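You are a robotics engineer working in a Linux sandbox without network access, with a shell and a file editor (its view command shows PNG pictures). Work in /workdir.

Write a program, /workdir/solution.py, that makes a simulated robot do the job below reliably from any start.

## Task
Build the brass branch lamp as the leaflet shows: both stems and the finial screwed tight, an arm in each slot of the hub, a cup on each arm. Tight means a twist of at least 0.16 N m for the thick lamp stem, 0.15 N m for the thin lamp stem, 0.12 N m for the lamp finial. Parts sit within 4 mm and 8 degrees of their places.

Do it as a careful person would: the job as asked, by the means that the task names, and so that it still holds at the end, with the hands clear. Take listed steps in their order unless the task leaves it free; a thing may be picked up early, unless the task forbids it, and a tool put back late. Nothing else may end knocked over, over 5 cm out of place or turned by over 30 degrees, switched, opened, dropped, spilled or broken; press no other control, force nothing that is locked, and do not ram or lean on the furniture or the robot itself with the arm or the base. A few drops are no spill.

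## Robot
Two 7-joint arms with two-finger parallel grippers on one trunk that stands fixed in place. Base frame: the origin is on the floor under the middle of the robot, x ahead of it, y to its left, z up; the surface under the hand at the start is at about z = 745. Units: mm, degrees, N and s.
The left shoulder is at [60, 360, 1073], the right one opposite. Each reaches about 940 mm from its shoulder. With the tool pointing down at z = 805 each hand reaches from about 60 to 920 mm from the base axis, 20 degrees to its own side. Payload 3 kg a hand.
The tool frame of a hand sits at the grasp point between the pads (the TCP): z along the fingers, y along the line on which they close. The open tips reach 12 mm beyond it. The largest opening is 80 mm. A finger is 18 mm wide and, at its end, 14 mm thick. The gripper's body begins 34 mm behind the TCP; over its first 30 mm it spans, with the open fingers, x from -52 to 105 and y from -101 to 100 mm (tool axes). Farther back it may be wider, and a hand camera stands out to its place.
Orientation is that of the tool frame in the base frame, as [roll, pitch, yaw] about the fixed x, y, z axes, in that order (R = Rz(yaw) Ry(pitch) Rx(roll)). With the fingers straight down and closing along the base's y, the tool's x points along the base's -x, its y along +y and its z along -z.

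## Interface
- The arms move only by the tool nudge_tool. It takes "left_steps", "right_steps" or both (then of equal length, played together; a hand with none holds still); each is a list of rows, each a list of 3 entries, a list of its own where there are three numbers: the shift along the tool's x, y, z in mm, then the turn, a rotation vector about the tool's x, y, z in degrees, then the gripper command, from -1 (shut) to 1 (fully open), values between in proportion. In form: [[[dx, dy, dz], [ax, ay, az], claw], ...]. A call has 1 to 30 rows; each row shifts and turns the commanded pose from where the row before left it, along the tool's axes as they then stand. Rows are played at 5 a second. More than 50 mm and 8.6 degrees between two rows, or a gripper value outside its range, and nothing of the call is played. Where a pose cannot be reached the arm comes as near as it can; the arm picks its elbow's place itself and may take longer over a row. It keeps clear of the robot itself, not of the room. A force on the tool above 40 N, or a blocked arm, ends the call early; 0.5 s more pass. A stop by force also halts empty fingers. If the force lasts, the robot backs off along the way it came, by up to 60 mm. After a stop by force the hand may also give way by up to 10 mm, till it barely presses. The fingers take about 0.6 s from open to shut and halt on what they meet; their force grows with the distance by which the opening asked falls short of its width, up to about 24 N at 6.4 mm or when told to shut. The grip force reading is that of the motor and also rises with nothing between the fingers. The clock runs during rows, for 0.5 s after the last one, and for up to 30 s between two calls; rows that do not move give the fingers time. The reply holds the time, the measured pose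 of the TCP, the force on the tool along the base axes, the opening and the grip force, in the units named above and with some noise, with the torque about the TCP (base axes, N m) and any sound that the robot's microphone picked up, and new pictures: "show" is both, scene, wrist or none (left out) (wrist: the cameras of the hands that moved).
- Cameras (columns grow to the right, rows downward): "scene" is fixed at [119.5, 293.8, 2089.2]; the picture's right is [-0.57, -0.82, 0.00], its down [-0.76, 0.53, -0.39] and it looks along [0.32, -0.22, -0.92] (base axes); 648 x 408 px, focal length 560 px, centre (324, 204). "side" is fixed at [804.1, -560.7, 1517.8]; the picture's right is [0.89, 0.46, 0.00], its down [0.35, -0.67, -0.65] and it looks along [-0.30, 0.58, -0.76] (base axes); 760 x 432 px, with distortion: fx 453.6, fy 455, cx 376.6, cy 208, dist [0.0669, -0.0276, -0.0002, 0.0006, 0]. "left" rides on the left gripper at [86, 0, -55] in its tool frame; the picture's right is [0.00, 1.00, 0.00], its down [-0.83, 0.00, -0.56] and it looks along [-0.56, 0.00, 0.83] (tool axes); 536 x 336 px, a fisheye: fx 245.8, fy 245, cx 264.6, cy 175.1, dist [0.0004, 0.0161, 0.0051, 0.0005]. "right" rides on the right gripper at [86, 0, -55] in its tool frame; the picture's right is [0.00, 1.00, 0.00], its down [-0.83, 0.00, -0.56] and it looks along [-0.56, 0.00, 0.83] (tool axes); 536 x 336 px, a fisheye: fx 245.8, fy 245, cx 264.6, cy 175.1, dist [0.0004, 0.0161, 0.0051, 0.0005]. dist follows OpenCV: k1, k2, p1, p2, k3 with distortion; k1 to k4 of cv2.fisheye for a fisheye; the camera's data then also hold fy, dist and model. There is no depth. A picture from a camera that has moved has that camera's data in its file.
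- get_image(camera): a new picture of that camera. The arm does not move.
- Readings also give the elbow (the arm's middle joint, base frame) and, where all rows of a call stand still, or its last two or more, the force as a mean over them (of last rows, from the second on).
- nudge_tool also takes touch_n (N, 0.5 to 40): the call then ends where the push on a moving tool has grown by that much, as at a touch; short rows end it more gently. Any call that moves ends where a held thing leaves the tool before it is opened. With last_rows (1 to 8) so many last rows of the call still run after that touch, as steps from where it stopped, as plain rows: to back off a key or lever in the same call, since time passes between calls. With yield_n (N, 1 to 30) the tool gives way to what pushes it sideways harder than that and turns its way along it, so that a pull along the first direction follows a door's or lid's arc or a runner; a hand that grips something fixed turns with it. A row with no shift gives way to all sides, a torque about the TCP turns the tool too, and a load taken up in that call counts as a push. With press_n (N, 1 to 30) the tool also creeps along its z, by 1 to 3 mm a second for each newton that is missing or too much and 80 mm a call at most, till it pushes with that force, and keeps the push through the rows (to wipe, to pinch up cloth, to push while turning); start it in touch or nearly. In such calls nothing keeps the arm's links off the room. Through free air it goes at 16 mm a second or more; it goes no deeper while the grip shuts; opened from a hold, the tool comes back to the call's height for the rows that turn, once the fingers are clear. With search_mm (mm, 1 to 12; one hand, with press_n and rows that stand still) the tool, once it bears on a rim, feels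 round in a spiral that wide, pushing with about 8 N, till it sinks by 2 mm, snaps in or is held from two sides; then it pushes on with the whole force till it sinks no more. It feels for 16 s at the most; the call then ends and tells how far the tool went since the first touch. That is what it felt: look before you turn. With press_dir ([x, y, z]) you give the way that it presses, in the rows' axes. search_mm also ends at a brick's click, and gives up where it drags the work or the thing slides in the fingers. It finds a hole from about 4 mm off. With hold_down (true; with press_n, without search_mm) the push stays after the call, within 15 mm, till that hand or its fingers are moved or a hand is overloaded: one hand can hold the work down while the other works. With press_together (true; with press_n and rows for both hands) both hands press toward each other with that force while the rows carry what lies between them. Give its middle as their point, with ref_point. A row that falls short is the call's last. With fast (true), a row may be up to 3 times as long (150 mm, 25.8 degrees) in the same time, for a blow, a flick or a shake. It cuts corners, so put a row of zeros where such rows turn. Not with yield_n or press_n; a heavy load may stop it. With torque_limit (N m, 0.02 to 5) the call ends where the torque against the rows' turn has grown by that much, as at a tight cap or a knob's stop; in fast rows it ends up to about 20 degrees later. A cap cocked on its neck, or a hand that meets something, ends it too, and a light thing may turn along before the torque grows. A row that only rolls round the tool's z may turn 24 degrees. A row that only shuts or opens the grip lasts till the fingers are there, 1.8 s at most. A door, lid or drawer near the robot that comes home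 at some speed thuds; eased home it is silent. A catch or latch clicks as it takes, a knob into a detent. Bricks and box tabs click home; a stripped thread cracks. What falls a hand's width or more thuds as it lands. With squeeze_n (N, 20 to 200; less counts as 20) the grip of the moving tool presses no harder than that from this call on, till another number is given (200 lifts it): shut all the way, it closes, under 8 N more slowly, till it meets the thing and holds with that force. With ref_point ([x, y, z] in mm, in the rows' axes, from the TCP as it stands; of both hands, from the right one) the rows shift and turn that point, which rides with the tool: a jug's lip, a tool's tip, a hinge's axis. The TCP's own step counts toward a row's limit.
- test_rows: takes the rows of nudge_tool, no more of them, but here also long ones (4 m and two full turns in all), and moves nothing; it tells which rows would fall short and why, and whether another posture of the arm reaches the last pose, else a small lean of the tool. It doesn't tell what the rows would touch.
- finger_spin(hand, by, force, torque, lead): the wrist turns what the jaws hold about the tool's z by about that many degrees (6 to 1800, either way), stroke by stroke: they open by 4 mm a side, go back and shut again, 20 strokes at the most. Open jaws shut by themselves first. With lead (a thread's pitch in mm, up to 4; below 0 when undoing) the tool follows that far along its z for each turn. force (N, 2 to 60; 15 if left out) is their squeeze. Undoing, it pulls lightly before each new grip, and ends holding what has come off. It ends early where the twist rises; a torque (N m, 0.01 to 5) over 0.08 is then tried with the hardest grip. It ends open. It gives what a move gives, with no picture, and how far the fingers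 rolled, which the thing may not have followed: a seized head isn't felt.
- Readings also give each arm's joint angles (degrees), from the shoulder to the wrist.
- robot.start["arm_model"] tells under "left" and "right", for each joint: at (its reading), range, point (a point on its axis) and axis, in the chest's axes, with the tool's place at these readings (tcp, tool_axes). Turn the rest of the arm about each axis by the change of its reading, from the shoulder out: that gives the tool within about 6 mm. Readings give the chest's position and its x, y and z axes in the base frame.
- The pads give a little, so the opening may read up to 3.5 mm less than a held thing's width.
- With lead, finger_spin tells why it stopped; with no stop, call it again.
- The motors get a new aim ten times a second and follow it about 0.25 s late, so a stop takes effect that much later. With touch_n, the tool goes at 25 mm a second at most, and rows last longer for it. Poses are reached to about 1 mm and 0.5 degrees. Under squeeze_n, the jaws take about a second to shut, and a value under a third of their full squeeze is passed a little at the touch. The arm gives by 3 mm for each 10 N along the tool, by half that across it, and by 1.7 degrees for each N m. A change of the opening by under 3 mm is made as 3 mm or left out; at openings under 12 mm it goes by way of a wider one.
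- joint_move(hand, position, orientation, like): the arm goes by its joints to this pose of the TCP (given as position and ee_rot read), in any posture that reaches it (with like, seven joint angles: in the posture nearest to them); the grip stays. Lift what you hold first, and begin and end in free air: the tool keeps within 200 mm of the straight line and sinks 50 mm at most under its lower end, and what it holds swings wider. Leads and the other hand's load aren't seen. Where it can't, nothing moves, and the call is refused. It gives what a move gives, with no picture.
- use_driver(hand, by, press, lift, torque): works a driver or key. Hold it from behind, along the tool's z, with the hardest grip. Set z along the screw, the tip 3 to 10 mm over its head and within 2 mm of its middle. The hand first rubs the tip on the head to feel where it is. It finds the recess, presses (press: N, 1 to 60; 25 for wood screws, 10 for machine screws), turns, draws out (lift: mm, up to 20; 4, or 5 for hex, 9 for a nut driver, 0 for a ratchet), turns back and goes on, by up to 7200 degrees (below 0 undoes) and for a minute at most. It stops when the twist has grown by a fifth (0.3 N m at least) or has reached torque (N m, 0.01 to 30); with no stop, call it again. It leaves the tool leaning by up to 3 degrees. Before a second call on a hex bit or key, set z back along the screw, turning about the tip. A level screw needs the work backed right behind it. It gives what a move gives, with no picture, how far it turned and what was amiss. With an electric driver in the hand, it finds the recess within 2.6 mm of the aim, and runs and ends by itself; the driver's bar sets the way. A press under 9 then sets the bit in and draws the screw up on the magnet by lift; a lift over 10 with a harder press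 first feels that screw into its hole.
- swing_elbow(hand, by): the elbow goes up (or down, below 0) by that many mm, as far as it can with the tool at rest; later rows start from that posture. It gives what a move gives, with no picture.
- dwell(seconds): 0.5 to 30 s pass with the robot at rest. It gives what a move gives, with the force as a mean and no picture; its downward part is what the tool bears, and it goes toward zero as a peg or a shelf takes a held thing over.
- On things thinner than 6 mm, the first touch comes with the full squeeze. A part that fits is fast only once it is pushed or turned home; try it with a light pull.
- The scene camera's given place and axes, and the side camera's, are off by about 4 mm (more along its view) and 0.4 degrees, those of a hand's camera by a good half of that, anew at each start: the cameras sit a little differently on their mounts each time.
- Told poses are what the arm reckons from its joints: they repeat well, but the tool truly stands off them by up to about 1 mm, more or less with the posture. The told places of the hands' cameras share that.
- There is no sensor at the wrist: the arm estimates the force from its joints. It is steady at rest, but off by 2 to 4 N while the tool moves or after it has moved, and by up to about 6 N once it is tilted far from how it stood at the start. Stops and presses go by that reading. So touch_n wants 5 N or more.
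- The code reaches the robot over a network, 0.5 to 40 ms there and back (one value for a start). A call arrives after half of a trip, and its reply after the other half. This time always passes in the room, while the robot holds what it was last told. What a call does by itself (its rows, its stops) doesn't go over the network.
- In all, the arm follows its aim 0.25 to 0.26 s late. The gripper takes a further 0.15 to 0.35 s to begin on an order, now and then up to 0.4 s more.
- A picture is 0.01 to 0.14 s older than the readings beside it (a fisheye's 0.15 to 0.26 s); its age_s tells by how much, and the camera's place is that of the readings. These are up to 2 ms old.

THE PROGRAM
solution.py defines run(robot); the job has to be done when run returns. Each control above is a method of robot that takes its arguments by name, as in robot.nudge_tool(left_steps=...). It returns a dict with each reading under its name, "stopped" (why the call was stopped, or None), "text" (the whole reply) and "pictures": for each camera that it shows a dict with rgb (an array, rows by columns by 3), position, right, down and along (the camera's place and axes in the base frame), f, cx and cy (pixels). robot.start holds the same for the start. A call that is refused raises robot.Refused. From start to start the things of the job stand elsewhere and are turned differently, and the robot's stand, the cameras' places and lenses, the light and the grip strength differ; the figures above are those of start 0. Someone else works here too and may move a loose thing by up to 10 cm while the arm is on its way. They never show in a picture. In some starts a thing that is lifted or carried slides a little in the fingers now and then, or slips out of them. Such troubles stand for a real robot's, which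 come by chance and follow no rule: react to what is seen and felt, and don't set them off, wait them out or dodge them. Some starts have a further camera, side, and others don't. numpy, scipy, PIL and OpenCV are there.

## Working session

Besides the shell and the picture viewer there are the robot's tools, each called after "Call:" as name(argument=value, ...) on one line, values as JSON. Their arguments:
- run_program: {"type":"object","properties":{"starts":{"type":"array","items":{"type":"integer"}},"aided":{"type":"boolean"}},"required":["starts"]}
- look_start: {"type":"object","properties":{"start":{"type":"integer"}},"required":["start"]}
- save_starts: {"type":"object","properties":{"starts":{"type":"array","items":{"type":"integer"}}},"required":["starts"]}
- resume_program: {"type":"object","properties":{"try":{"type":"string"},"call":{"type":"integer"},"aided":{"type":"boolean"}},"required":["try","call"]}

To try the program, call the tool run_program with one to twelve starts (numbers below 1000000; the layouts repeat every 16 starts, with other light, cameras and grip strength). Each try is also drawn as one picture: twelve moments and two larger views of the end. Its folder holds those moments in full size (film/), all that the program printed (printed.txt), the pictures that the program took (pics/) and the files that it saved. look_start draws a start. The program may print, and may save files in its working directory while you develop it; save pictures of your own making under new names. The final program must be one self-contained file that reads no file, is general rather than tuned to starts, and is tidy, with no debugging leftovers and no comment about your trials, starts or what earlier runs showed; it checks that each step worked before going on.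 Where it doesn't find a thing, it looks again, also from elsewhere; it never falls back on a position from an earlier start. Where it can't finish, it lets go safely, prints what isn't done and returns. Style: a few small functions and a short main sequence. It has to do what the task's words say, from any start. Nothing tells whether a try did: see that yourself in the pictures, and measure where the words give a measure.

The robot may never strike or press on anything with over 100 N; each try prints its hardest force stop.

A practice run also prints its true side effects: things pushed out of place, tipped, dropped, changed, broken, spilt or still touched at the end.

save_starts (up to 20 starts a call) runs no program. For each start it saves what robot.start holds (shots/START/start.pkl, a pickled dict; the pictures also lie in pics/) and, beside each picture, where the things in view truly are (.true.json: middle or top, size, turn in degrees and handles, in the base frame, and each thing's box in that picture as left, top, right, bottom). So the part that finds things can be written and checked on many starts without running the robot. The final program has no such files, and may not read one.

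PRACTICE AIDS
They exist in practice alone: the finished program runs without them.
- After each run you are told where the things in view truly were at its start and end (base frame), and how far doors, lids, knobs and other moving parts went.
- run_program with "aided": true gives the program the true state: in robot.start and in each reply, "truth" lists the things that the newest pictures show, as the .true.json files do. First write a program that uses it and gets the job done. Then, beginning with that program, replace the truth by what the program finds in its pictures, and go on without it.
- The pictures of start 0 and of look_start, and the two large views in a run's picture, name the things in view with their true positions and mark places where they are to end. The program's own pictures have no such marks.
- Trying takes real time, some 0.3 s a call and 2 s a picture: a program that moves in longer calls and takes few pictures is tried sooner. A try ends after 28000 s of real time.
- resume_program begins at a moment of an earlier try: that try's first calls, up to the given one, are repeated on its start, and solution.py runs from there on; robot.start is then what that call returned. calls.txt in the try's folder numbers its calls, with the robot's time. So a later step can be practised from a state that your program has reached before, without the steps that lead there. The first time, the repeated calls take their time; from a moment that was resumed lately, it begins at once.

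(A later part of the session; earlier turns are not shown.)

```bash
cd /workdir && cat src/d_search* src/e_kin* src/f_body* src/g_hand*
```

```text
# ---------------------------------------------------------------- finding the parts

class Brass:
    """How surely each small cell over the board is brass, from what several views show along it."""

    CELL = np.array([2.0, 2.0, 4.0])

    def __init__(self, views, board):
        self.origin = np.r_[board - [300, 600], TABLE - 4]
        size = (300, 600, 29)
        axes = [self.origin[i] + 2 * (np.arange(0, size[i], 4) + 1.5) for i in (0, 1)]
        coarse = np.stack(np.meshgrid(self.origin[2] + 4 * np.arange(size[2]), *axes, indexing="ij"), -1)
        total, count = np.zeros((2, size[2], size[0], size[1]), np.float32)
        for view in views:
            brass = cv2.dilate(view.layers[..., BRASS], np.ones((2, 2))) * view.open
            layers = np.dstack([brass, view.open]).astype(np.float32)
            for level, pixels in enumerate(view.project(coarse[..., [1, 2, 0]]).astype(np.float32)):
                seen = sample(layers, cv2.resize(pixels, None, fx=4, fy=4))
                total[level] += seen[..., 0]
                count[level] += seen[..., 1]
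        self.cells = np.ascontiguousarray(np.moveaxis((total / np.maximum(count, 2)) ** 2, 0, 2))
        self.free = np.zeros(size[:2], bool)
        self.free[45:240, 45:-45] = True
        self.claimed = []   # the middles of the parts found

    def index(self, offsets):
        return np.rint(offsets / self.CELL).astype(int) @ (np.array(self.cells.strides) // 4)

    def columns(self, points):
        return tuple(np.rint((points[:, :2] - self.origin[:2]) / 2).astype(int).T)

    def claim(self, shape, place):
        """Marks the brass of a part as explained; tells whether the part is a new one."""
        middle = apply(place, shape.middle)
        if any(norm(middle - other) < 8 for other in self.claimed):
            return False
        self.claimed.append(middle)
        for x, y in zip(*self.columns(apply(place, shape.cloud))):
            self.free[max(x - 1, 0):x + 2, max(y - 1, 0):y + 2] = False
        return True

    def match(self, shape, attitude, floor):
        """Scores and poses of a part that rests in this way, one for each place where it might."""
        core = apply(attitude, shape.core)
        points = apply(attitude, shape.cloud) - core
        around = np.vstack(apply(yaws(45), 5 * X)[:, None] + points)
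        around = around[cKDTree(points[:, :2]).query(around[:, :2])[0] > 4.3]
        turns = turn(Z, np.arange(0, shape.step if abs(attitude[2, 2]) > 0.9999 else 360, 8))
        inner, outer = (self.index(apply(turns, np.random.default_rng(0).choice(p, 70))) for p in (points, around))
        height = floor - points[:, 2].min()
        cells = np.argwhere((self.cells[:, :, round((height - self.origin[2]) / 4)] > 0.4) & self.free)
        spots = np.c_[cells * 2 + self.origin[:2], np.full(len(cells), height)]
        flat, anchors = self.cells.ravel(), self.index(spots - self.origin)[:, None]
        spot, yaw = np.nonzero(flat[anchors[..., None] + inner[:, :12]].mean(2) > 0.45)
        scores = flat[anchors[spot] + inner[yaw]].mean(1) - flat[anchors[spot] + outer[yaw]].mean(1)
        keep = scores > 0.25
        return scores[keep], pose(position=spots[spot[keep]]) @ turns[yaw[keep]] @ shift(*-core) @ attitude


FLAT, ASKEW = [6, 6, 0.3, 0.3, 0.3, 15], [6, 6, 4, 7, 7, 15]


def fit_resting(shape, guess, views):
    """Fits a part that rests flat, or else one that leans on something."""
    best = fit(shape, guess, views, FLAT)
    if 0.3 < best.support < 0.85:
        askew = fit(shape, best.pose, views, ASKEW)
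        best = max(best, askew._replace(merit=0.85 * askew.merit), key=lambda result: result.merit)
    return best


def search(brass, views, shape, wanted, floors, likely=np.zeros((0, 4, 4))):
    """Finds up to so many parts of a shape, trying the likely poses first; returns their poses."""
    matches = [brass.match(shape, attitude, floor) for attitude in shape.rests for floor in floors]
    scores, poses = (np.concatenate(column) for column in zip((np.full(len(likely), 9), likely), *matches))
    favour = np.where(poses[:, 2, 2] > 0.999, 1.1, 1)
    scores, middles, found = scores * favour, apply(poses, shape.middle), []
    for _ in range(wanted + len(likely) + 4):
        scores *= brass.free[brass.columns(apply(poses, shape.core))]
        if len(found) == wanted or not scores.any():
            break
        near = np.flatnonzero((norm(middles - middles[scores.argmax()]) < 16) & (scores > 0.65 * scores.max()))
        top = scores.max()   #DEV
        fits = []
        while len(fits) < 8 and scores[near].any():
            best = near[scores[near].argmax()]
            result = fit_resting(shape, poses[best], views)
            fits.append(result._replace(merit=result.merit * favour[best]))
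            distance, angle = gap(poses[near], poses[best])
            scores[near[(distance < 12) & (angle < 10)]] = 0
        best = max(fits, key=lambda result: result.merit)
        search.log.append((shape, best.pose, [round(float(f[1]), 2) for f in fits], top))  #DEV
        if best.support > 0.6 and brass.claim(shape, best.pose):
            found.append(best.pose)
    return found
search.log = []  #DEV


def find_board(views):
    """The middle of the green board."""
    xs, ys = np.arange(200, 1100, 2.0), np.arange(-700, 800, 2.0)
    grid = np.stack(np.broadcast_arrays(xs[:, None], ys, BOARD), -1)
    votes = np.zeros(grid.shape[:2], np.float32)
    for view in views:
        red, green, blue = cv2.split(view.layers[..., :3])
        votes += sample(np.float32(np.where((green > 1.25 * red + 3) & (green > 1.1 * blue), 1, -1) * view.open), view.project(grid))
    cover = cv2.blur(np.clip(votes, -1, 1), (401, 161), borderType=cv2.BORDER_CONSTANT)
    row, column = np.unravel_index(cover.argmax(), cover.shape)
    return np.array([xs[row], ys[column]])


def landmarks(brass):
    """Rough poses of the round parts that stand upright on the board."""
    found = []
    for shape in (FOOT, DISH, HUB, THICK, CUP):
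        scores, poses = brass.match(shape, np.eye(4), BOARD)
        for _ in range(KIT[shape]):
            if scores.max(initial=0) > 0.5:
                found.append((shape, poses[scores.argmax()]))
                brass.claim(*found[-1])
                scores *= norm(poses[:, :2, 3] - found[-1][1][:2, 3]) > 35
    return found


def calibrate(views, parts):
    """Finds how the cameras sit on their mounts, along with the poses of parts that stand on the board."""
    hands = list(dict.fromkeys(view.hand for view in views))
    prior = np.diag(np.array([3, 3, 4, 0.4, 0.4, 0.4] * len(hands) + [9, 9, 0.1, 0.1, 0.1, 20] * len(parts)) ** -2.0)
    change = np.zeros((len(hands) + len(parts), 6))
    for reach in (14, 12, 10, 8, 6, 4, 3, 3):
        normal, pull = prior.copy(), -prior @ change.ravel()
        for number, (shape, place) in enumerate(parts, len(hands)):
            place = shift(*change[number, :3]) @ place @ turn(change[number, 3:])
            for view in views:
                errors, slopes, points, good, seen = measure(view, shape, place, reach)
                if reach < 5 and good < 0.5 * seen:
                    continue
                rows = np.zeros((len(errors),) + change.shape)
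                rows[:, number] = change_slopes(slopes, points, pose(position=place[:3, 3]))
                rows[:, hands.index(view.hand)] = -change_slopes(slopes, points, view.frame)
                rows = rows.reshape(len(errors), change.size)
                normal += rows.T @ rows
                pull += rows.T @ errors
        change += np.linalg.solve(normal, pull).reshape(-1, 6)
        for hand, error in zip(hands, change):
            hand.camera_error = changed(error)
    return change  #DEV


# ---------------------------------------------------------------- arms

class Chain:
    """The kinematics of one arm."""

    def __init__(self, start, name):
        model = start["arm_model"][name]
        chest = pose(np.transpose(start["chest axes"]), start["chest position"])
        axes = np.array(model["axis"]) @ chest[:3, :3].T
        self.axes = axes / norm(axes)[:, None]
        self.points = apply(chest, model["point"])
        self.cross = np.cross(np.eye(3), self.axes[:, None])
        self.at = np.array(model["at"])
        self.tool = chest @ pose(Rotation.from_matrix(np.transpose(model["tool_axes"])).as_matrix(), model["tcp"])
        self.spin = np.sign(self.axes[6] @ self.tool[:3, 2])   # the last joint's way for a clockwise roll
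        self.low, self.high = np.transpose(model["range"]) + [[6], [-6]]
        self.low[[3, 5]] = 36, 4   # short of a stretched elbow and a straight wrist

    def forward(self, joints):
        """The tool's poses, and the points and axes of the joints, for rows of joint angles."""
        angle = np.radians(joints - self.at)[..., None, None]
        turns = np.eye(3) + np.sin(angle) * self.cross + (1 - np.cos(angle)) * (self.cross @ self.cross)
        moves = pose(turns, self.points - (turns @ self.points[..., None])[..., 0])
        for i in range(1, 7):
            moves[:, i] = moves[:, i - 1] @ moves[:, i]
        points = apply(moves, self.points[:, None])[:, :, 0]
        return moves[:, 6] @ self.tool, points, (moves[..., :3, :3] @ self.axes[..., None])[..., 0]

    def solve(self, goals, seeds, rounds=8):
        """Joint angles near the seeds for the tool's poses, and how awkward they are: endlessly if out of reach."""
        joints, free = np.array(np.broadcast_to(seeds, (len(goals), 7)), float), [0, 1, 3, 4, 5]
        for _ in range(rounds):
            tool, points, axes = self.forward(joints)
            error = np.hstack([(goals - tool)[:, :3, 3] / 300, (goals - tool)[:, :3, 2]])
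            slope = np.dstack([np.cross(axes, tool[:, None, :3, 3] - points) / 300, np.cross(axes, tool[:, None, :3, 2])])
            slope = slope[:, free]
            step = np.linalg.solve(slope @ np.swapaxes(slope, 1, 2) + 2e-3 * np.eye(5), slope @ error[..., None])[..., 0]
            step = np.degrees(step) / np.maximum(1, np.abs(step).max(1, keepdims=True) / 0.7)
            joints[:, free] = np.clip(joints[:, free] + step, self.low[free], self.high[free])
        roll, middle = inverse(tool) @ goals, (self.low[6] + self.high[6]) / 2
        joints[:, 6] += self.spin * np.degrees(np.arctan2(roll[:, 1, 0], roll[:, 0, 0]))
        joints[:, 6] = middle + (joints[:, 6] - middle + 180) % 360 - 180
        spare = np.minimum(joints - self.low, self.high - joints)
        awkward = (np.clip(2 - spare / 12, 0, None) ** 2).sum(1) + np.abs(joints[:, 2]) / 60
        return joints, np.where((norm(error) < 0.004) & (spare[:, 6] > 0), awkward, np.inf)

    def reach(self, goals):
        """Like solve, with the elbow upright or, where that is awkward, swung to either side."""
        joints, awkward = self.solve(goals, [0, 20, 0, 110, 0, 60, 0], 11)
        for swing in (-30, 30):
            bad = np.flatnonzero(awkward > 0.6)
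            other, cost = self.solve(goals[bad], [-swing / 2, 20, swing, 110, 0, 60, 0], 11)
            better = cost < awkward[bad]
            joints[bad[better]], awkward[bad[better]] = other[better], cost[better]
        return joints, awkward

    def links(self, joints):
        """For each row of joint angles, the balls that cover the arm down to its wrist."""
        tool, points, axes = self.forward(joints)
        shoulder, elbow, wrist = points[:, 0], points[:, 3], points[:, 5]
        balls = [(shoulder + share * (points[:, 2] - shoulder), 80) for share in (0.3, 0.55, 0.8)]
        balls += [(elbow + side * axes[:, 3], 72) for side in (-50, 50)]
        backward, rightward = (axes[:, i] * np.sign(self.axes[i] @ way) for i, way in ((4, -X), (5, -Y)))
        balls += [(wrist + back * backward + side * rightward, 64)   # the forearm bends to the right of the wrist
                  for back, side in ((340, 0), (280, 0), (220, 0), (170, 40), (115, 62), (60, 75), (0, 80), (0, 40), (0, -10))]
        balls += [(apply(tool, -back * Z), 60) for back in (250, 195)]
        return np.stack([as_balls(*ball) for ball in balls], 1)


# ---------------------------------------------------------------- the room that a hand takes

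BODY = np.array([[(-30, 30), (-102, 102), (-150, -34)],     # palm
                 [(-52, 0), (-18, 18), (-85, -45)],         # plug
                 [(65, 105), (-22, 22), (-78, -34)],        # camera
                 [(0, 85), (-12, 12), (-105, -60)],         # its bracket
                 [(-45, 45), (-45, 45), (-262, -90)]])      # wrist
FINGER = np.array([[(-9, 9), (0, 16), (-7, 12)], [(-10, 10), (6, 23), (-16, -7)], [(-10, 10), (6, 27), (-34, -16)]])
BODY_SKIN, FINGER_SKIN = skin([box(*b) for b in BODY], 13), skin([box(*b) for b in FINGER], 3.5)
BODY_CORNERS, FINGER_CORNERS = (np.vstack([box(*b) for b in boxes]) for boxes in (BODY, FINGER))
PLAY = 7   # how far each finger opens beyond what it is to take


def as_balls(points, radius=0):
    return np.concatenate([points, np.full(points.shape[:-1] + (1,), radius)], -1)


def finger_points(width, points=FINGER_SKIN):
    one = points + width / 2 * Y
    return np.vstack([one, one * [1, -1, 1]])


def hand_boxes(width):
    """The boxes that hide things from a camera, a little larger than the hand."""
    one = FINGER + width / 2 * Y[:, None]
    return np.sort(np.vstack([BODY, one, one * [[1], [-1], [1]]])) + (-1.5, 1.5)


def hand_balls(tool, *widths):
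    """Balls that cover a hand with its fingers at these openings."""
    fingers = np.vstack([finger_points(width) for width in widths])
    return np.vstack([as_balls(apply(tool, BODY_SKIN)), as_balls(apply(tool, fingers))])


def hand_room(tools, widths, balls, play=PLAY):
    """How near a hand at each of these poses comes to the balls, with its fingers shut to a width or opened."""
    local = inverse(tools)[:, :3].astype(np.float32) @ np.c_[balls[:, :3], np.ones(len(balls))].T.astype(np.float32)
    x, y, z = local[:, 0], np.abs(local[:, 1]), local[:, 2]
    beside = y - np.float32(np.reshape(widths, (-1, 1)) / 2)
    beside -= np.clip(beside - 10, 0, play)
    room = np.full(x.shape, 99 + balls[:, 3], np.float32)
    for boxes, offsets in ((BODY, (x, y, z)), (FINGER, (x, beside, z))):
        for limits in boxes.tolist():
            outside = [np.maximum(low - along, along - high) for along, (low, high) in zip(offsets, limits)]
            np.minimum(room, np.maximum(np.maximum(*outside[:2]), outside[2]), out=room)
    return (room - np.float32(balls[:, 3])).min(1, initial=99)


def ball_room(rows, balls):
    """How near each row of balls comes to the other balls."""
    gaps = (cdist(rows.reshape(-1, 4)[:, :3], balls[:, :3]) - balls[:, 3]).min(1, initial=999)
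    return (gaps.reshape(rows.shape[:2]) - rows[..., 3]).min(1)


# ---------------------------------------------------------------- parts and hands

class Part:
    """A part, at an offset from what carries it: another part, a hand or nothing."""

    def __init__(self, shape, offset, carrier=None):
        self.shape, self.offset, self.carrier = shape, offset, carrier

    @property
    def pose(self):
        return self.carrier.pose @ self.offset if self.carrier else self.offset

    def put(self, place, carrier=None):
        self.offset, self.carrier = inverse(carrier.pose) @ place if carrier else place, carrier

    @property
    def cloud(self):
        return apply(self.pose, self.shape.cloud)


class Hand:
    """One arm with its gripper and its camera."""

    def __init__(self, robot, name):
        self.robot, self.name, self.chain = robot, name, Chain(robot.start, name)
        self.camera_error, self.opening = np.eye(4), 80
        self.part = self.hold = None   # what it holds, and by which of that shape's grasps
        self.read(robot.start)
        self.aim = self.pose

    def read(self, reply):
        position, angles, self.joints, self.width, self.force, self.torque = (
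            np.array(reply[f"{self.name}_{key}"])
            for key in ("position", "ee_rot", "joint angles", "grip_width", "force", "wrist_torque"))
        self.pose = pose(Rotation.from_euler("xyz", angles, degrees=True).as_matrix(), position)
        log_reply(self, reply)   #DEV
        return reply

    def play(self, path=(), still=0, **options):
        """Leads the tool through poses; tells whether nothing stopped it."""
        poses = np.array([self.aim, *path])
        steps = [*(inverse(poses[:-1]) @ poses[1:]), *[np.eye(4)] * still]
        rows = [[step[:3, 3].round(4).tolist(), rotation_vector(step).round(4).tolist(), float(self.opening / 40 - 1)]
                for step in steps]
        for first in range(0, len(rows), 30):
            reply = self.robot.nudge_tool(**{self.name + "_steps": rows[first:first + 30]}, show="none", **options)
            if self.read(reply)["stopped"]:
                break
        free = not reply["stopped"] and gap(self.pose, poses[-1])[0] < 8
        self.aim = poses[-1] if free else self.pose
        return free

    def go(self, goal, step=25, **options):
        return self.play(line(self.aim, goal, step), **options)

    def mishap(self):
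        """The trouble behind a move that was cut short."""
        lost = self.part and self.empty
        return Trouble(f"the {self.part.shape.name} has slipped out" if lost else f"the {self.name} arm was stopped on its way")

    def move(self, goal, step=25):
        if not self.go(goal, step):
            raise self.mishap()

    def feel(self, goal, step=5, force=6):
        """Goes straight to a pose till something is in the way; returns how far short of it the tool stays."""
        for _ in range(5):
            before = gap(self.pose, goal)[0]
            if self.go(goal, step, touch_n=force) or not 2.5 < gap(self.pose, goal)[0] < before - 1.5:
                break
        return gap(self.pose, goal)[0]

    def swing(self, goal, joints):
        """Goes to a pose by the joints; where the tool lies flat the arm's own planner is not trusted with the way."""
        angles = np.linspace(self.joints, joints, 2 + int(np.abs(joints - self.joints).sum() / 8))
        tools = np.array([*self.chain.forward(angles[:-1])[0], goal])
        last = np.flatnonzero(tools[:, 2, 2] < -0.6).max(initial=0)
        done = last if last and self.jump(tools[last], angles[last]) else 0
        if done < len(tools) - 1:
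            self.play(tools[done + 1:], fast=True)
            if gap(self.pose, goal)[0] < 8 and np.abs(joints - self.joints).max() > 12:
                self.jump(goal, joints)
        if gap(self.pose, goal)[0] > 8:
            raise self.mishap()

    def jump(self, goal, joints):
        """One move by the joints; tells whether the robot took it on."""
        angles = Rotation.from_matrix(goal[:3, :3]).as_euler("xyz", degrees=True)
        try:
            reply = self.read(self.robot.joint_move(hand=self.name, position=goal[:3, 3].tolist(),
                                                    orientation=angles.tolist(), like=joints.tolist()))
        except self.robot.Refused:
            log("REFUSED", joints)  #DEV
            return False
        if np.abs(joints - self.joints).max() > 8: log("POSTURE", joints)  #DEV
        self.aim = self.pose
        if reply["stopped"]:
            raise self.mishap()
        return True

    def grip(self, opening):
        self.opening = min(opening, 80)
        if not self.play(still=1):
            self.play(still=1)

    def look(self):
        time.sleep(0.3)   # a picture is that old
        picture = self.robot.get_image(camera=self.name)["pictures"][self.name]
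        log_picture(self, picture)   #DEV
        return View(picture, self, [(hand.pose, hand_boxes(hand.width)) for hand in (self, self.other)])

    @property
    def empty(self):
        return not self.part or self.width < 0.4 * self.part.shape.widths[self.hold]

    @property
    def grasp(self):
        """The tool's pose on the part that it holds."""
        return inverse(self.part.offset)

    def balls(self, joints=None):
        """The whole arm as an obstacle: as it stands, or at these joint angles."""
        tool = self.pose if joints is None else self.chain.forward(joints[None])[0][0]
        links = self.chain.links((self.joints if joints is None else joints)[None])[0]
        pillar = as_balls(self.chain.points[0] - np.outer((0, 90, 180, 270), Z), 105)
        return np.vstack([hand_balls(tool, self.width)[::3], links[:-2], pillar])

    @property
    def parked(self):
        """Its joint angles when it is out of the way."""
        return np.array([-8, -20, 0, 140, 0, 60, np.clip(self.joints[6], -185, 95)])

    def effort(self, joints):
        """The cost of going to each row of joint angles, and of getting away again."""
        return np.abs(joints - self.joints).max(1) / 100 + norm((joints - self.parked)[:, :6]) / 60
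```

```bash
cd /workdir && cat src/h_bench* src/i_plan*
```

```text
# ---------------------------------------------------------------- the bench

BACK = shift(z=np.array([0, -25, -60]))   # the way of the tool out of a grasp
BLOCKS = as_balls(np.vstack(apply(RACK, skin([box((-11, 11), (-16, 16), (0, 20))], 4))))
LEAFLET = as_balls(np.array([(170 + 0.736 * z, y, z - 8) for z in range(0, 270, 11) for y in range(-330, 331, 20)]))


def design():
    """The places of all parts in the finished lamp, each on its carrier, in the leaflet's order."""
    column = [Part(FOOT, np.eye(4))]
    for shape in COLUMN:
        column.append(Part(shape, shift(z=shape.seat), column[-1]))
    arms = [Part(ARM, slot, column[2]) for slot in IN_SLOTS]
    return column + arms + [Part(CUP, PIN @ shift(z=CUP.seat), arm) for arm in arms]


class Bench:
    """What the robot knows: where the board is, which parts lie loose and which make up the lamp so far."""

    def __init__(self, robot):
        self.hands = left, right = Hand(robot, "left"), Hand(robot, "right")
        left.other, right.other = right, left
        self.board = find_board([View(robot.start["pictures"][hand.name], hand) for hand in self.hands])
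        self.loose, self.lamp, self.places = [], [], design()
        self.slack = []    # screwed parts that have not been felt to be tight
        self.missed = []   # the tool's poses at picks that failed

    def vacant(self):
        return [place for place in self.places if place not in self.lamp]

    def missing(self, shape):
        return KIT[shape] - sum(part.shape is shape for part in self.parts())

    def parts(self):
        return self.loose + self.lamp + [hand.part for hand in self.hands if hand.part]

    def obstacles(self, without=None):
        fixed = np.vstack([BLOCKS, LEAFLET]) + [*self.board, BOARD, 0]
        return np.vstack([fixed] + [as_balls(part.cloud) for part in self.parts() if part is not without])

    def height(self, points):
        """How high the lowest of each row of points is above the board or the table."""
        on_board = (np.abs(points[..., :2] - self.board) < (163, 403)).all(-1)
        return (points[..., 2] - np.where(on_board, BOARD, TABLE)).min(-1)

    def tip_height(self, tools, widths):
        """The height of the fingers, shut to these widths or opened."""
        return self.height(np.hstack([apply(tools @ shift(y=side * (widths / 2 + play)), FINGER_CORNERS * [1, side, 1])
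                                      for side in (-1, 1) for play in (0, PLAY)]))

    def room(self, hand, tools, joints, widths, balls, play=PLAY, load=np.zeros((0, 3))):
        """How near a hand, its arm and its load come to the balls or to the board, at each pose."""
        if not len(tools):
            return np.zeros(0)
        near = (np.abs(balls[:, :3] - tools[:, :3, 3].mean(0)) < np.ptp(tools[:, :3, 3], axis=0) + 270).all(1)
        sparse = (balls[:, 3] > 0) | (np.arange(len(balls)) % 5 == 0)
        arm = np.hstack([hand.chain.links(joints), as_balls(apply(tools, load), 2)])
        return np.min([hand_room(tools, widths, balls[near], play), ball_room(arm, balls[sparse]),
                       self.height(apply(tools, BODY_CORNERS)), self.height(arm[..., :3] - arm[..., 3:] * Z)], 0)

    def rate(self, hand, ways, widths, without=None, other=None):
        """The cost of each way, a row of the tool's poses, and the joint angles at its poses.

        The other arm counts as parked unless its balls are given.
        """
        balls = np.vstack([self.obstacles(without), hand.other.balls(hand.other.parked) if other is None else other])
        angles, awkward = hand.chain.reach(ways[:, 0])
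        joints, room, widths = [], np.full(len(ways), 99.0), np.broadcast_to(widths, len(ways))
        for tools in np.swapaxes(ways, 0, 1):
            joints.append(hand.chain.solve(tools, angles, 5))
            awkward = np.where(np.abs(joints[-1][0] - angles).max(1) < 45, np.maximum(awkward, joints[-1][1]), np.inf)
            angles, live = joints[-1][0], np.isfinite(awkward) & (room > 1)
            room[live] = np.minimum(room[live], self.room(hand, tools[live], angles[live], widths[live], balls))
        return awkward + np.where(room > 1, 10 / np.maximum(room, 1), np.inf), np.stack([q for q, _ in joints], 1)


# ---------------------------------------------------------------- getting about

def cheapest_route(stations, risk):
    """The stations between the first and the second on the cheapest route, or None; risks are weighed only when needed."""
    costs, weighed = 30 + (np.abs(stations[:, None] - stations) * [2, 2, 1, 2, 1, 1, 1]).max(2), set()
    while len(weighed) < 700:
        totals, onward = dijkstra(costs.T, indices=1, return_predecessors=True)
        if np.isinf(totals[0]):
            break
        route = [0]
        while route[-1] != 1:
            route.append(onward[route[-1]])
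        legs = set(zip(route, route[1:])) - weighed
        if not legs:
            log("  travel vias", len(route) - 2, "of", len(stations), "checked", len(weighed), "cost %.0f" % totals[0])  #DEV
            return stations[route[1:-1]]
        for leg in legs:
            costs[leg] += risk(*stations[list(leg)])
        weighed |= legs


def travel(bench, hand, goal, joints):
    """Takes a hand through free air to a pose, by the quickest route that keeps clear of everything."""
    balls = np.vstack([bench.obstacles(hand.part)[::3], hand.other.balls()])
    load = apply(hand.part.offset, hand.part.shape.cloud[::8]) if hand.part else np.zeros((0, 3))

    def room(angles):
        tools = hand.chain.forward(angles)[0]
        tips = bench.tip_height(tools, np.full(len(tools), hand.width))
        return np.minimum(bench.room(hand, tools, angles, hand.width, balls, 0, load), tips), tools[:, :3, 3]

    def around(place, seed):
        steps = box((-70, 0), (0, 130 * np.sign(hand.chain.points[0, 1])), (0, 50, 110, 190))[1:]
        angles, awkward = hand.chain.solve(np.array([*shift(*steps.T) @ place, place @ BACK[2]]), seed)
        return angles[np.isfinite(awkward) & (np.abs(angles - seed).max(1) < 80)]

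    def risk(first, last):
        rooms, spots = room(np.linspace(first, last, 4 + int(np.abs(first - last).max() / 5)))
        lack = (np.minimum(22, (end_rooms + 0.3 * cdist(spots, places)).min(1)) - 4 - rooms).max()
        bulge = norm(spots - np.linspace(spots[0], spots[-1], len(spots))).max()
        sag = min(spots[0, 2], spots[-1, 2]) - spots[:, 2].min()
        return np.inf if lack > 9 or bulge > 150 or sag > 35 else 40 * max(lack, 0)

    ends = np.array([hand.joints, joints])
    end_rooms, places = room(ends)
    vias = np.vstack([around(hand.pose, hand.joints), around(goal, joints), ends.mean(0), (*hand.parked[:6], ends[:, 6].mean())])
    for count in (0, 100, 250):   # where the plain stations are not enough, others are scattered between the ends
        blends = np.random.default_rng(count).dirichlet([0.4, 0.4, 0.2], (count, 7)) @ np.vstack([ends, hand.parked])
        strays = np.random.default_rng(count).normal(np.diagonal(blends, 0, 1, 2), (12, 12, 0, 12, 12, 12, 12))
        stations = np.vstack([vias, np.clip(strays, hand.chain.low, hand.chain.high)])
        rooms, spots = room(stations)
        inside = (np.abs(spots - (560, 0, 1030)) < (260, 560, 230)).all(1)
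        route = cheapest_route(np.vstack([ends, stations[(rooms > 15) & inside]]), risk)
        if route is not None:
            for via in route:
                hand.swing(hand.chain.forward(via[None])[0][0], via)
            return hand.swing(goal, joints)
    raise Trouble(f"the {hand.name} hand finds no clear route")


def park(bench, hand):
    if np.abs(hand.joints - hand.parked).max() > 12:
        travel(bench, hand, hand.chain.forward(hand.parked[None])[0][0], hand.parked)


def sights(target, headings, slopes, distances, glances=(0,)):
    """The tool's poses in which its camera sees a target, along a heading and down a slope, so far off its own axis."""
    heading, slope, distance, glance = np.transpose(list(product(headings, slopes, distances, glances)))
    eyes = shift(*target) @ turn(Z, heading) @ turn(Y, 90 + slope) @ shift(z=-distance)
    return eyes @ turn(Z, 90) @ turn(X, glance) @ inverse(MOUNT)


def peek(bench, hand, tools, costs, other=None):
    """Takes a picture from the best of these poses; returns a list that is empty if there is room at none."""
    rating, joints = bench.rate(hand, tools[:, None], hand.width, hand.part, other)
    best = np.argmin(rating + costs + hand.effort(joints[:, 0]) / 2)
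    if np.isinf(rating[best]):
        return []
    log("  peek", hand.name, "rating %.1f cost %.1f" % (rating[best], costs[best]), "eye", (tools[best] @ MOUNT)[:3, 3], "tilt %.0f" % np.degrees(np.arccos(-tools[best, 2, 2])))  #DEV
    if other is None:
        park(bench, hand.other)
    travel(bench, hand, tools[best], joints[best, 0])
    return [hand.look()]


def peek_from(bench, hand, eye, heading, slope):
    """Takes a picture from a point, or from farther back if there is no room."""
    distances = np.arange(0, 200, 30)
    return peek(bench, hand, sights(eye, [heading], [slope], distances), distances / 60)


# ---------------------------------------------------------------- looking round

def survey(bench, aside=0):
    """Looks over the whole board and finds the loose parts; the first time it also calibrates the cameras."""
    views, turned = [], []
    for hand, side in zip(bench.hands, (1, -1)):
        for x, y, slope in ((-110, 110, 75), (-40, 110, 58), (-40, 310, 58), (-110, 310, 75)):
            views += peek_from(bench, hand, (*bench.board + (x, side * y + aside), 985), 0, slope)
        for heading in (90, -90) * (not bench.lamp):
            turned += peek_from(bench, hand, (*bench.board + (-60, 250 * side + 20 - 86 * np.sign(heading)), 945), heading, 56)
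    if not bench.lamp:
        change = calibrate(views + turned, landmarks(Brass(views, bench.board)))
        log("calibration", change[:2].ravel())  #DEV
        bench.board = find_board(views)
    brass = Brass(views, bench.board)
    for place in search(brass, views, FOOT, 1, [BOARD]):
        if not bench.lamp and norm(place[:2, 3] - FOOT_SPOT - bench.board) < 8:
            bench.board = place[:2, 3] - FOOT_SPOT
        bench.lamp = bench.lamp or bench.places[:1]
        bench.lamp[0].put(shift(*place[:2, 3], BOARD))
    bench.loose = []
    for shape in list(KIT)[1:]:
        usual = ([BOARD, BOARD - 4, BOARD + 20], shift(*bench.board, BOARD) @ IN_RACK) if shape is ARM else ([BOARD],)
        for options in (usual, ([TABLE],)):
            if bench.missing(shape):
                bench.loose += [Part(shape, place) for place in search(brass, views, shape, bench.missing(shape), *options)]
    log_bench(bench)  #DEV


# ---------------------------------------------------------------- choosing grasps

HANDOVER, RELAY = 8, 12   # the costs of passing a part to the other hand, and of doing so by way of the board
HOVER = 5                 # how far above its carrier a part is aimed


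def seating_ways(bench, hand, shape, goal, grasps, widths):
    """For each grasp the least cost of seating the part with it, the part's pose then, the tool's way and the joint angles on it.

    The way leads from beside the goal to above it, down and back out.
    """
    goals = goal @ shape.turns
    tools = goals @ grasps[:, None]
    over = shift(z=shape.entry + HOVER) @ tools
    ways = np.stack([np.stack([over @ shift(0, side, -45), over, tools, tools @ BACK[2]], 2) for side in (-60, 60)], 2)
    ways = ways.reshape(-1, 4, 4, 4)
    cost, joints = bench.rate(hand, ways, np.repeat(widths, 2 * len(goals)), hand.part)
    cost += (shape is not ARM) * (np.abs(ways[:, 1, 0, 1]) + hand.effort(joints[:, 0]) / 9)   # fingers left and right, in sight
    crossing = (bench.lamp[0].pose - goal)[1, 3] * np.sign(hand.chain.points[0, 1])
    cost += np.clip(crossing - 12, 0, 45)   # an arm that reaches past the lamp leaves the other no room to watch
    best = cost.reshape(len(grasps), -1).argmin(1)
    rows = best + 2 * len(goals) * np.arange(len(grasps))
    return cost[rows], goals[best // 2], ways[rows], joints[rows]


def meeting_places(bench, shape):
    """The poses of a part in which the hands may pass it, over the board: upright, or on its side if it may lie upside down."""
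    spots = np.array([(bench.board[0] - 110, y, z) for y in (-190, -70, 70, 190) for z in (900, 990, 1080)])
    tilts = turn(X, np.array([0, 90, -90] if shape in (HUB, DISH, CUP) else [0]))
    return (pose(position=spots)[:, None, None] @ tilts[:, None] @ yaws(30)).reshape(-1, 4, 4)


def crowding(shape, grasp, width, margin=2):
    """While one hand has this grasp, the cost of each turn of each grasp for the other hand."""
    balls = np.vstack([hand_balls(grasp, width, width + 2 * PLAY), hand_balls(grasp @ BACK[1], width + 2 * PLAY)[::3]])
    balls = balls[norm(balls[:, :3]) < 190]
    tools, widths = (shape.turns[:, None] @ shape.grasps).reshape(-1, 4, 4), np.tile(shape.widths, len(shape.turns))
    room = hand_room(tools, widths, balls)
    free = room > margin
    room[free] = np.minimum(room[free], hand_room(tools[free] @ BACK[1], widths[free], balls))
    return np.where(room > margin, 15 / np.maximum(room, 2), np.inf).reshape(len(shape.turns), -1)


@cache
def passes(bench, shape):
    """For each giving hand, the cost of a handover from each grasp to each grasp."""
    tools = meeting_places(bench, shape)[:, None, None] @ shape.turns[:, None] @ shape.grasps
    awkward = {hand: hand.chain.reach(tools.reshape(-1, 4, 4))[1].reshape(tools.shape[:3]) for hand in bench.hands}
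    tight = np.array([crowding(shape, *grasp) for grasp in zip(shape.grasps, shape.widths)])
    return {hand: HANDOVER + (awkward[hand][:, 0, :, None, None] + awkward[hand.other][:, None] + tight).min((0, 2))
            for hand in bench.hands}


def relay_cost(shape, direct):
    """For each grasp, the cost of setting the part down and picking it up anew: small if it then stands upright."""
    return RELAY + min(cost.min() for cost in direct.values()) + np.where(shape.seating & (shape is not ARM), 0, 35)


def prospects(bench, shape, goal):
    """For each hand and grasp, the cost of seating the part at once, and the least cost by any means."""
    direct = {hand: np.full(len(shape.grasps), np.inf) for hand in bench.hands}
    for hand, cost in direct.items():
        cost[shape.seating] = seating_ways(bench, hand, shape, goal, shape.grasps[shape.seating], shape.widths[shape.seating])[0]
    relayed = relay_cost(shape, direct)
    least = first = {hand: np.minimum(direct[hand], relayed) for hand in direct}
    for _ in range(3):
        least = {hand: np.minimum(first[hand], (passes(bench, shape)[hand] + least[hand.other]).min(1)) for hand in direct}
    return direct, least


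PLAIN = shift(y=np.array([0, -4, 4]))   # small changes to a grasp, and larger ones for a part that is hemmed in
STRAINED = turn(Y, np.array([0, -20, 20, -38, 38]))[:, None] @ turn(box((0, -11, 11), [0], (0, -14, 14)))
LIFT = shift(z=35)


def approaches(bench, part, changes):
    """The tool's poses on a loose part, levelled, changed and raised to clear the board, with their costs, grasps and turns."""
    shape, changes = part.shape, changes.reshape(-1, 4, 4)
    options = np.array(list(product(range(len(shape.turns)), range(len(shape.grasps)), (0, 1, 2), range(len(changes)))))
    ideal = part.pose @ shape.turns[options[:, 0]] @ shape.grasps[options[:, 1]]
    levelling = np.degrees(np.arctan2(ideal[:, 2, 1], -ideal[:, 2, 2])) * options[:, 2] / 2
    tools = ideal @ turn(X, levelling) @ changes[options[:, 3]]
    keep = (np.maximum(ideal, tools)[:, 2, 2] < -0.4) & (np.abs(levelling) < 25) & ((np.abs(levelling) > 2) | (options[:, 2] == 0))
    (turns, holds, _, change), ideal, tools, levelling = options[keep].T, ideal[keep], tools[keep], levelling[keep]
    widths, (aside, strain) = shape.widths[holds], gap(changes[change], np.eye(4))
    sunk = np.maximum(0.5 - bench.tip_height(tools, widths), 0)
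    tools = shift(z=sunk) @ tools
    loss = np.max([apply((tools - ideal) @ shift(y=side * widths / 2), 12 * Z)[:, 2] for side in (-1, 1)], 0)
    cost = (loss / 4) ** 2 + np.abs(levelling) / 30 + 3 * (1 + tools[:, 2, 2]) + aside / 2 + strain / 8
    keep = (loss < 7.5) & (widths + 2 * aside < 75)
    return tools[keep], cost[keep], holds[keep], turns[keep]


Pick = namedtuple("Pick", "cost hand part tool hold turn joints")


def picks_of(bench, hands, part, changes, least, earlier):
    """The ways to pick up a part, given the later costs of each grasp; those near an earlier choice are cheaper."""
    tools, cost, holds, turns = approaches(bench, part, changes)
    if earlier:
        cost += gap(tools, earlier.tool)[1] / 15 + gap(tools, earlier.tool)[0] / 10
    misses = sum((gap(tools, tool)[0] < 12) & (np.abs(tools[:, :3, 1] @ tool[:3, 1]) > 0.95) for tool in bench.missed)
    cost += np.where(misses < 2, 30 * misses, np.inf)
    cost += min(norm((part.pose - bench.lamp[0].pose)[:2, 3]), 200) / 15   # parts near the lamp go before it spreads
    ways = np.stack([tools, LIFT @ tools, tools @ BACK[1], tools @ BACK[2]], 1)
    for hand in hands:
        rating, joints = bench.rate(hand, ways, part.shape.widths[holds], part)
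        rating += cost + (least[hand][holds] if least else 0)
        for i in np.flatnonzero(np.isfinite(rating)):
            yield Pick(rating[i], hand, part, tools[i], holds[i], part.shape.turns[turns[i]], joints[i, -1])


def best_pick(bench, hands, parts, changes, least=None, earlier=None):
    """The cheapest way to pick up one of the parts, or None."""
    picks = [pick for part in parts for pick in picks_of(bench, hands, part, changes, least, earlier)]
    log("  strained", len(picks)) if changes is STRAINED else None  #DEV
    return min(picks, key=lambda pick: pick.cost, default=None)


def in_the_way(bench, parts, changes, least):
    """The loose parts that hinder what would otherwise be the best pick of one of these."""
    cleared = copy(bench)
    cleared.loose = []
    choice = best_pick(cleared, bench.hands, parts, changes, least)
    return [other for other in bench.loose if choice and other is not choice.part
            and hand_room(choice.tool @ BACK, choice.part.shape.widths[choice.hold], as_balls(other.cloud)).min() < 3]


def next_pick(bench, shape, least):
    """The best pick of a part of this shape or, if all are hemmed in, of a part that is in the way."""
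    parts = [part for part in bench.loose if part.shape is shape]
    for changes in (PLAIN, STRAINED):
        choice = (best_pick(bench, bench.hands, parts, changes, least)
                  or best_pick(bench, bench.hands, in_the_way(bench, parts, changes, least), changes))
        if choice:
            return choice
    raise Trouble(f"no {shape.name} can be taken")
```

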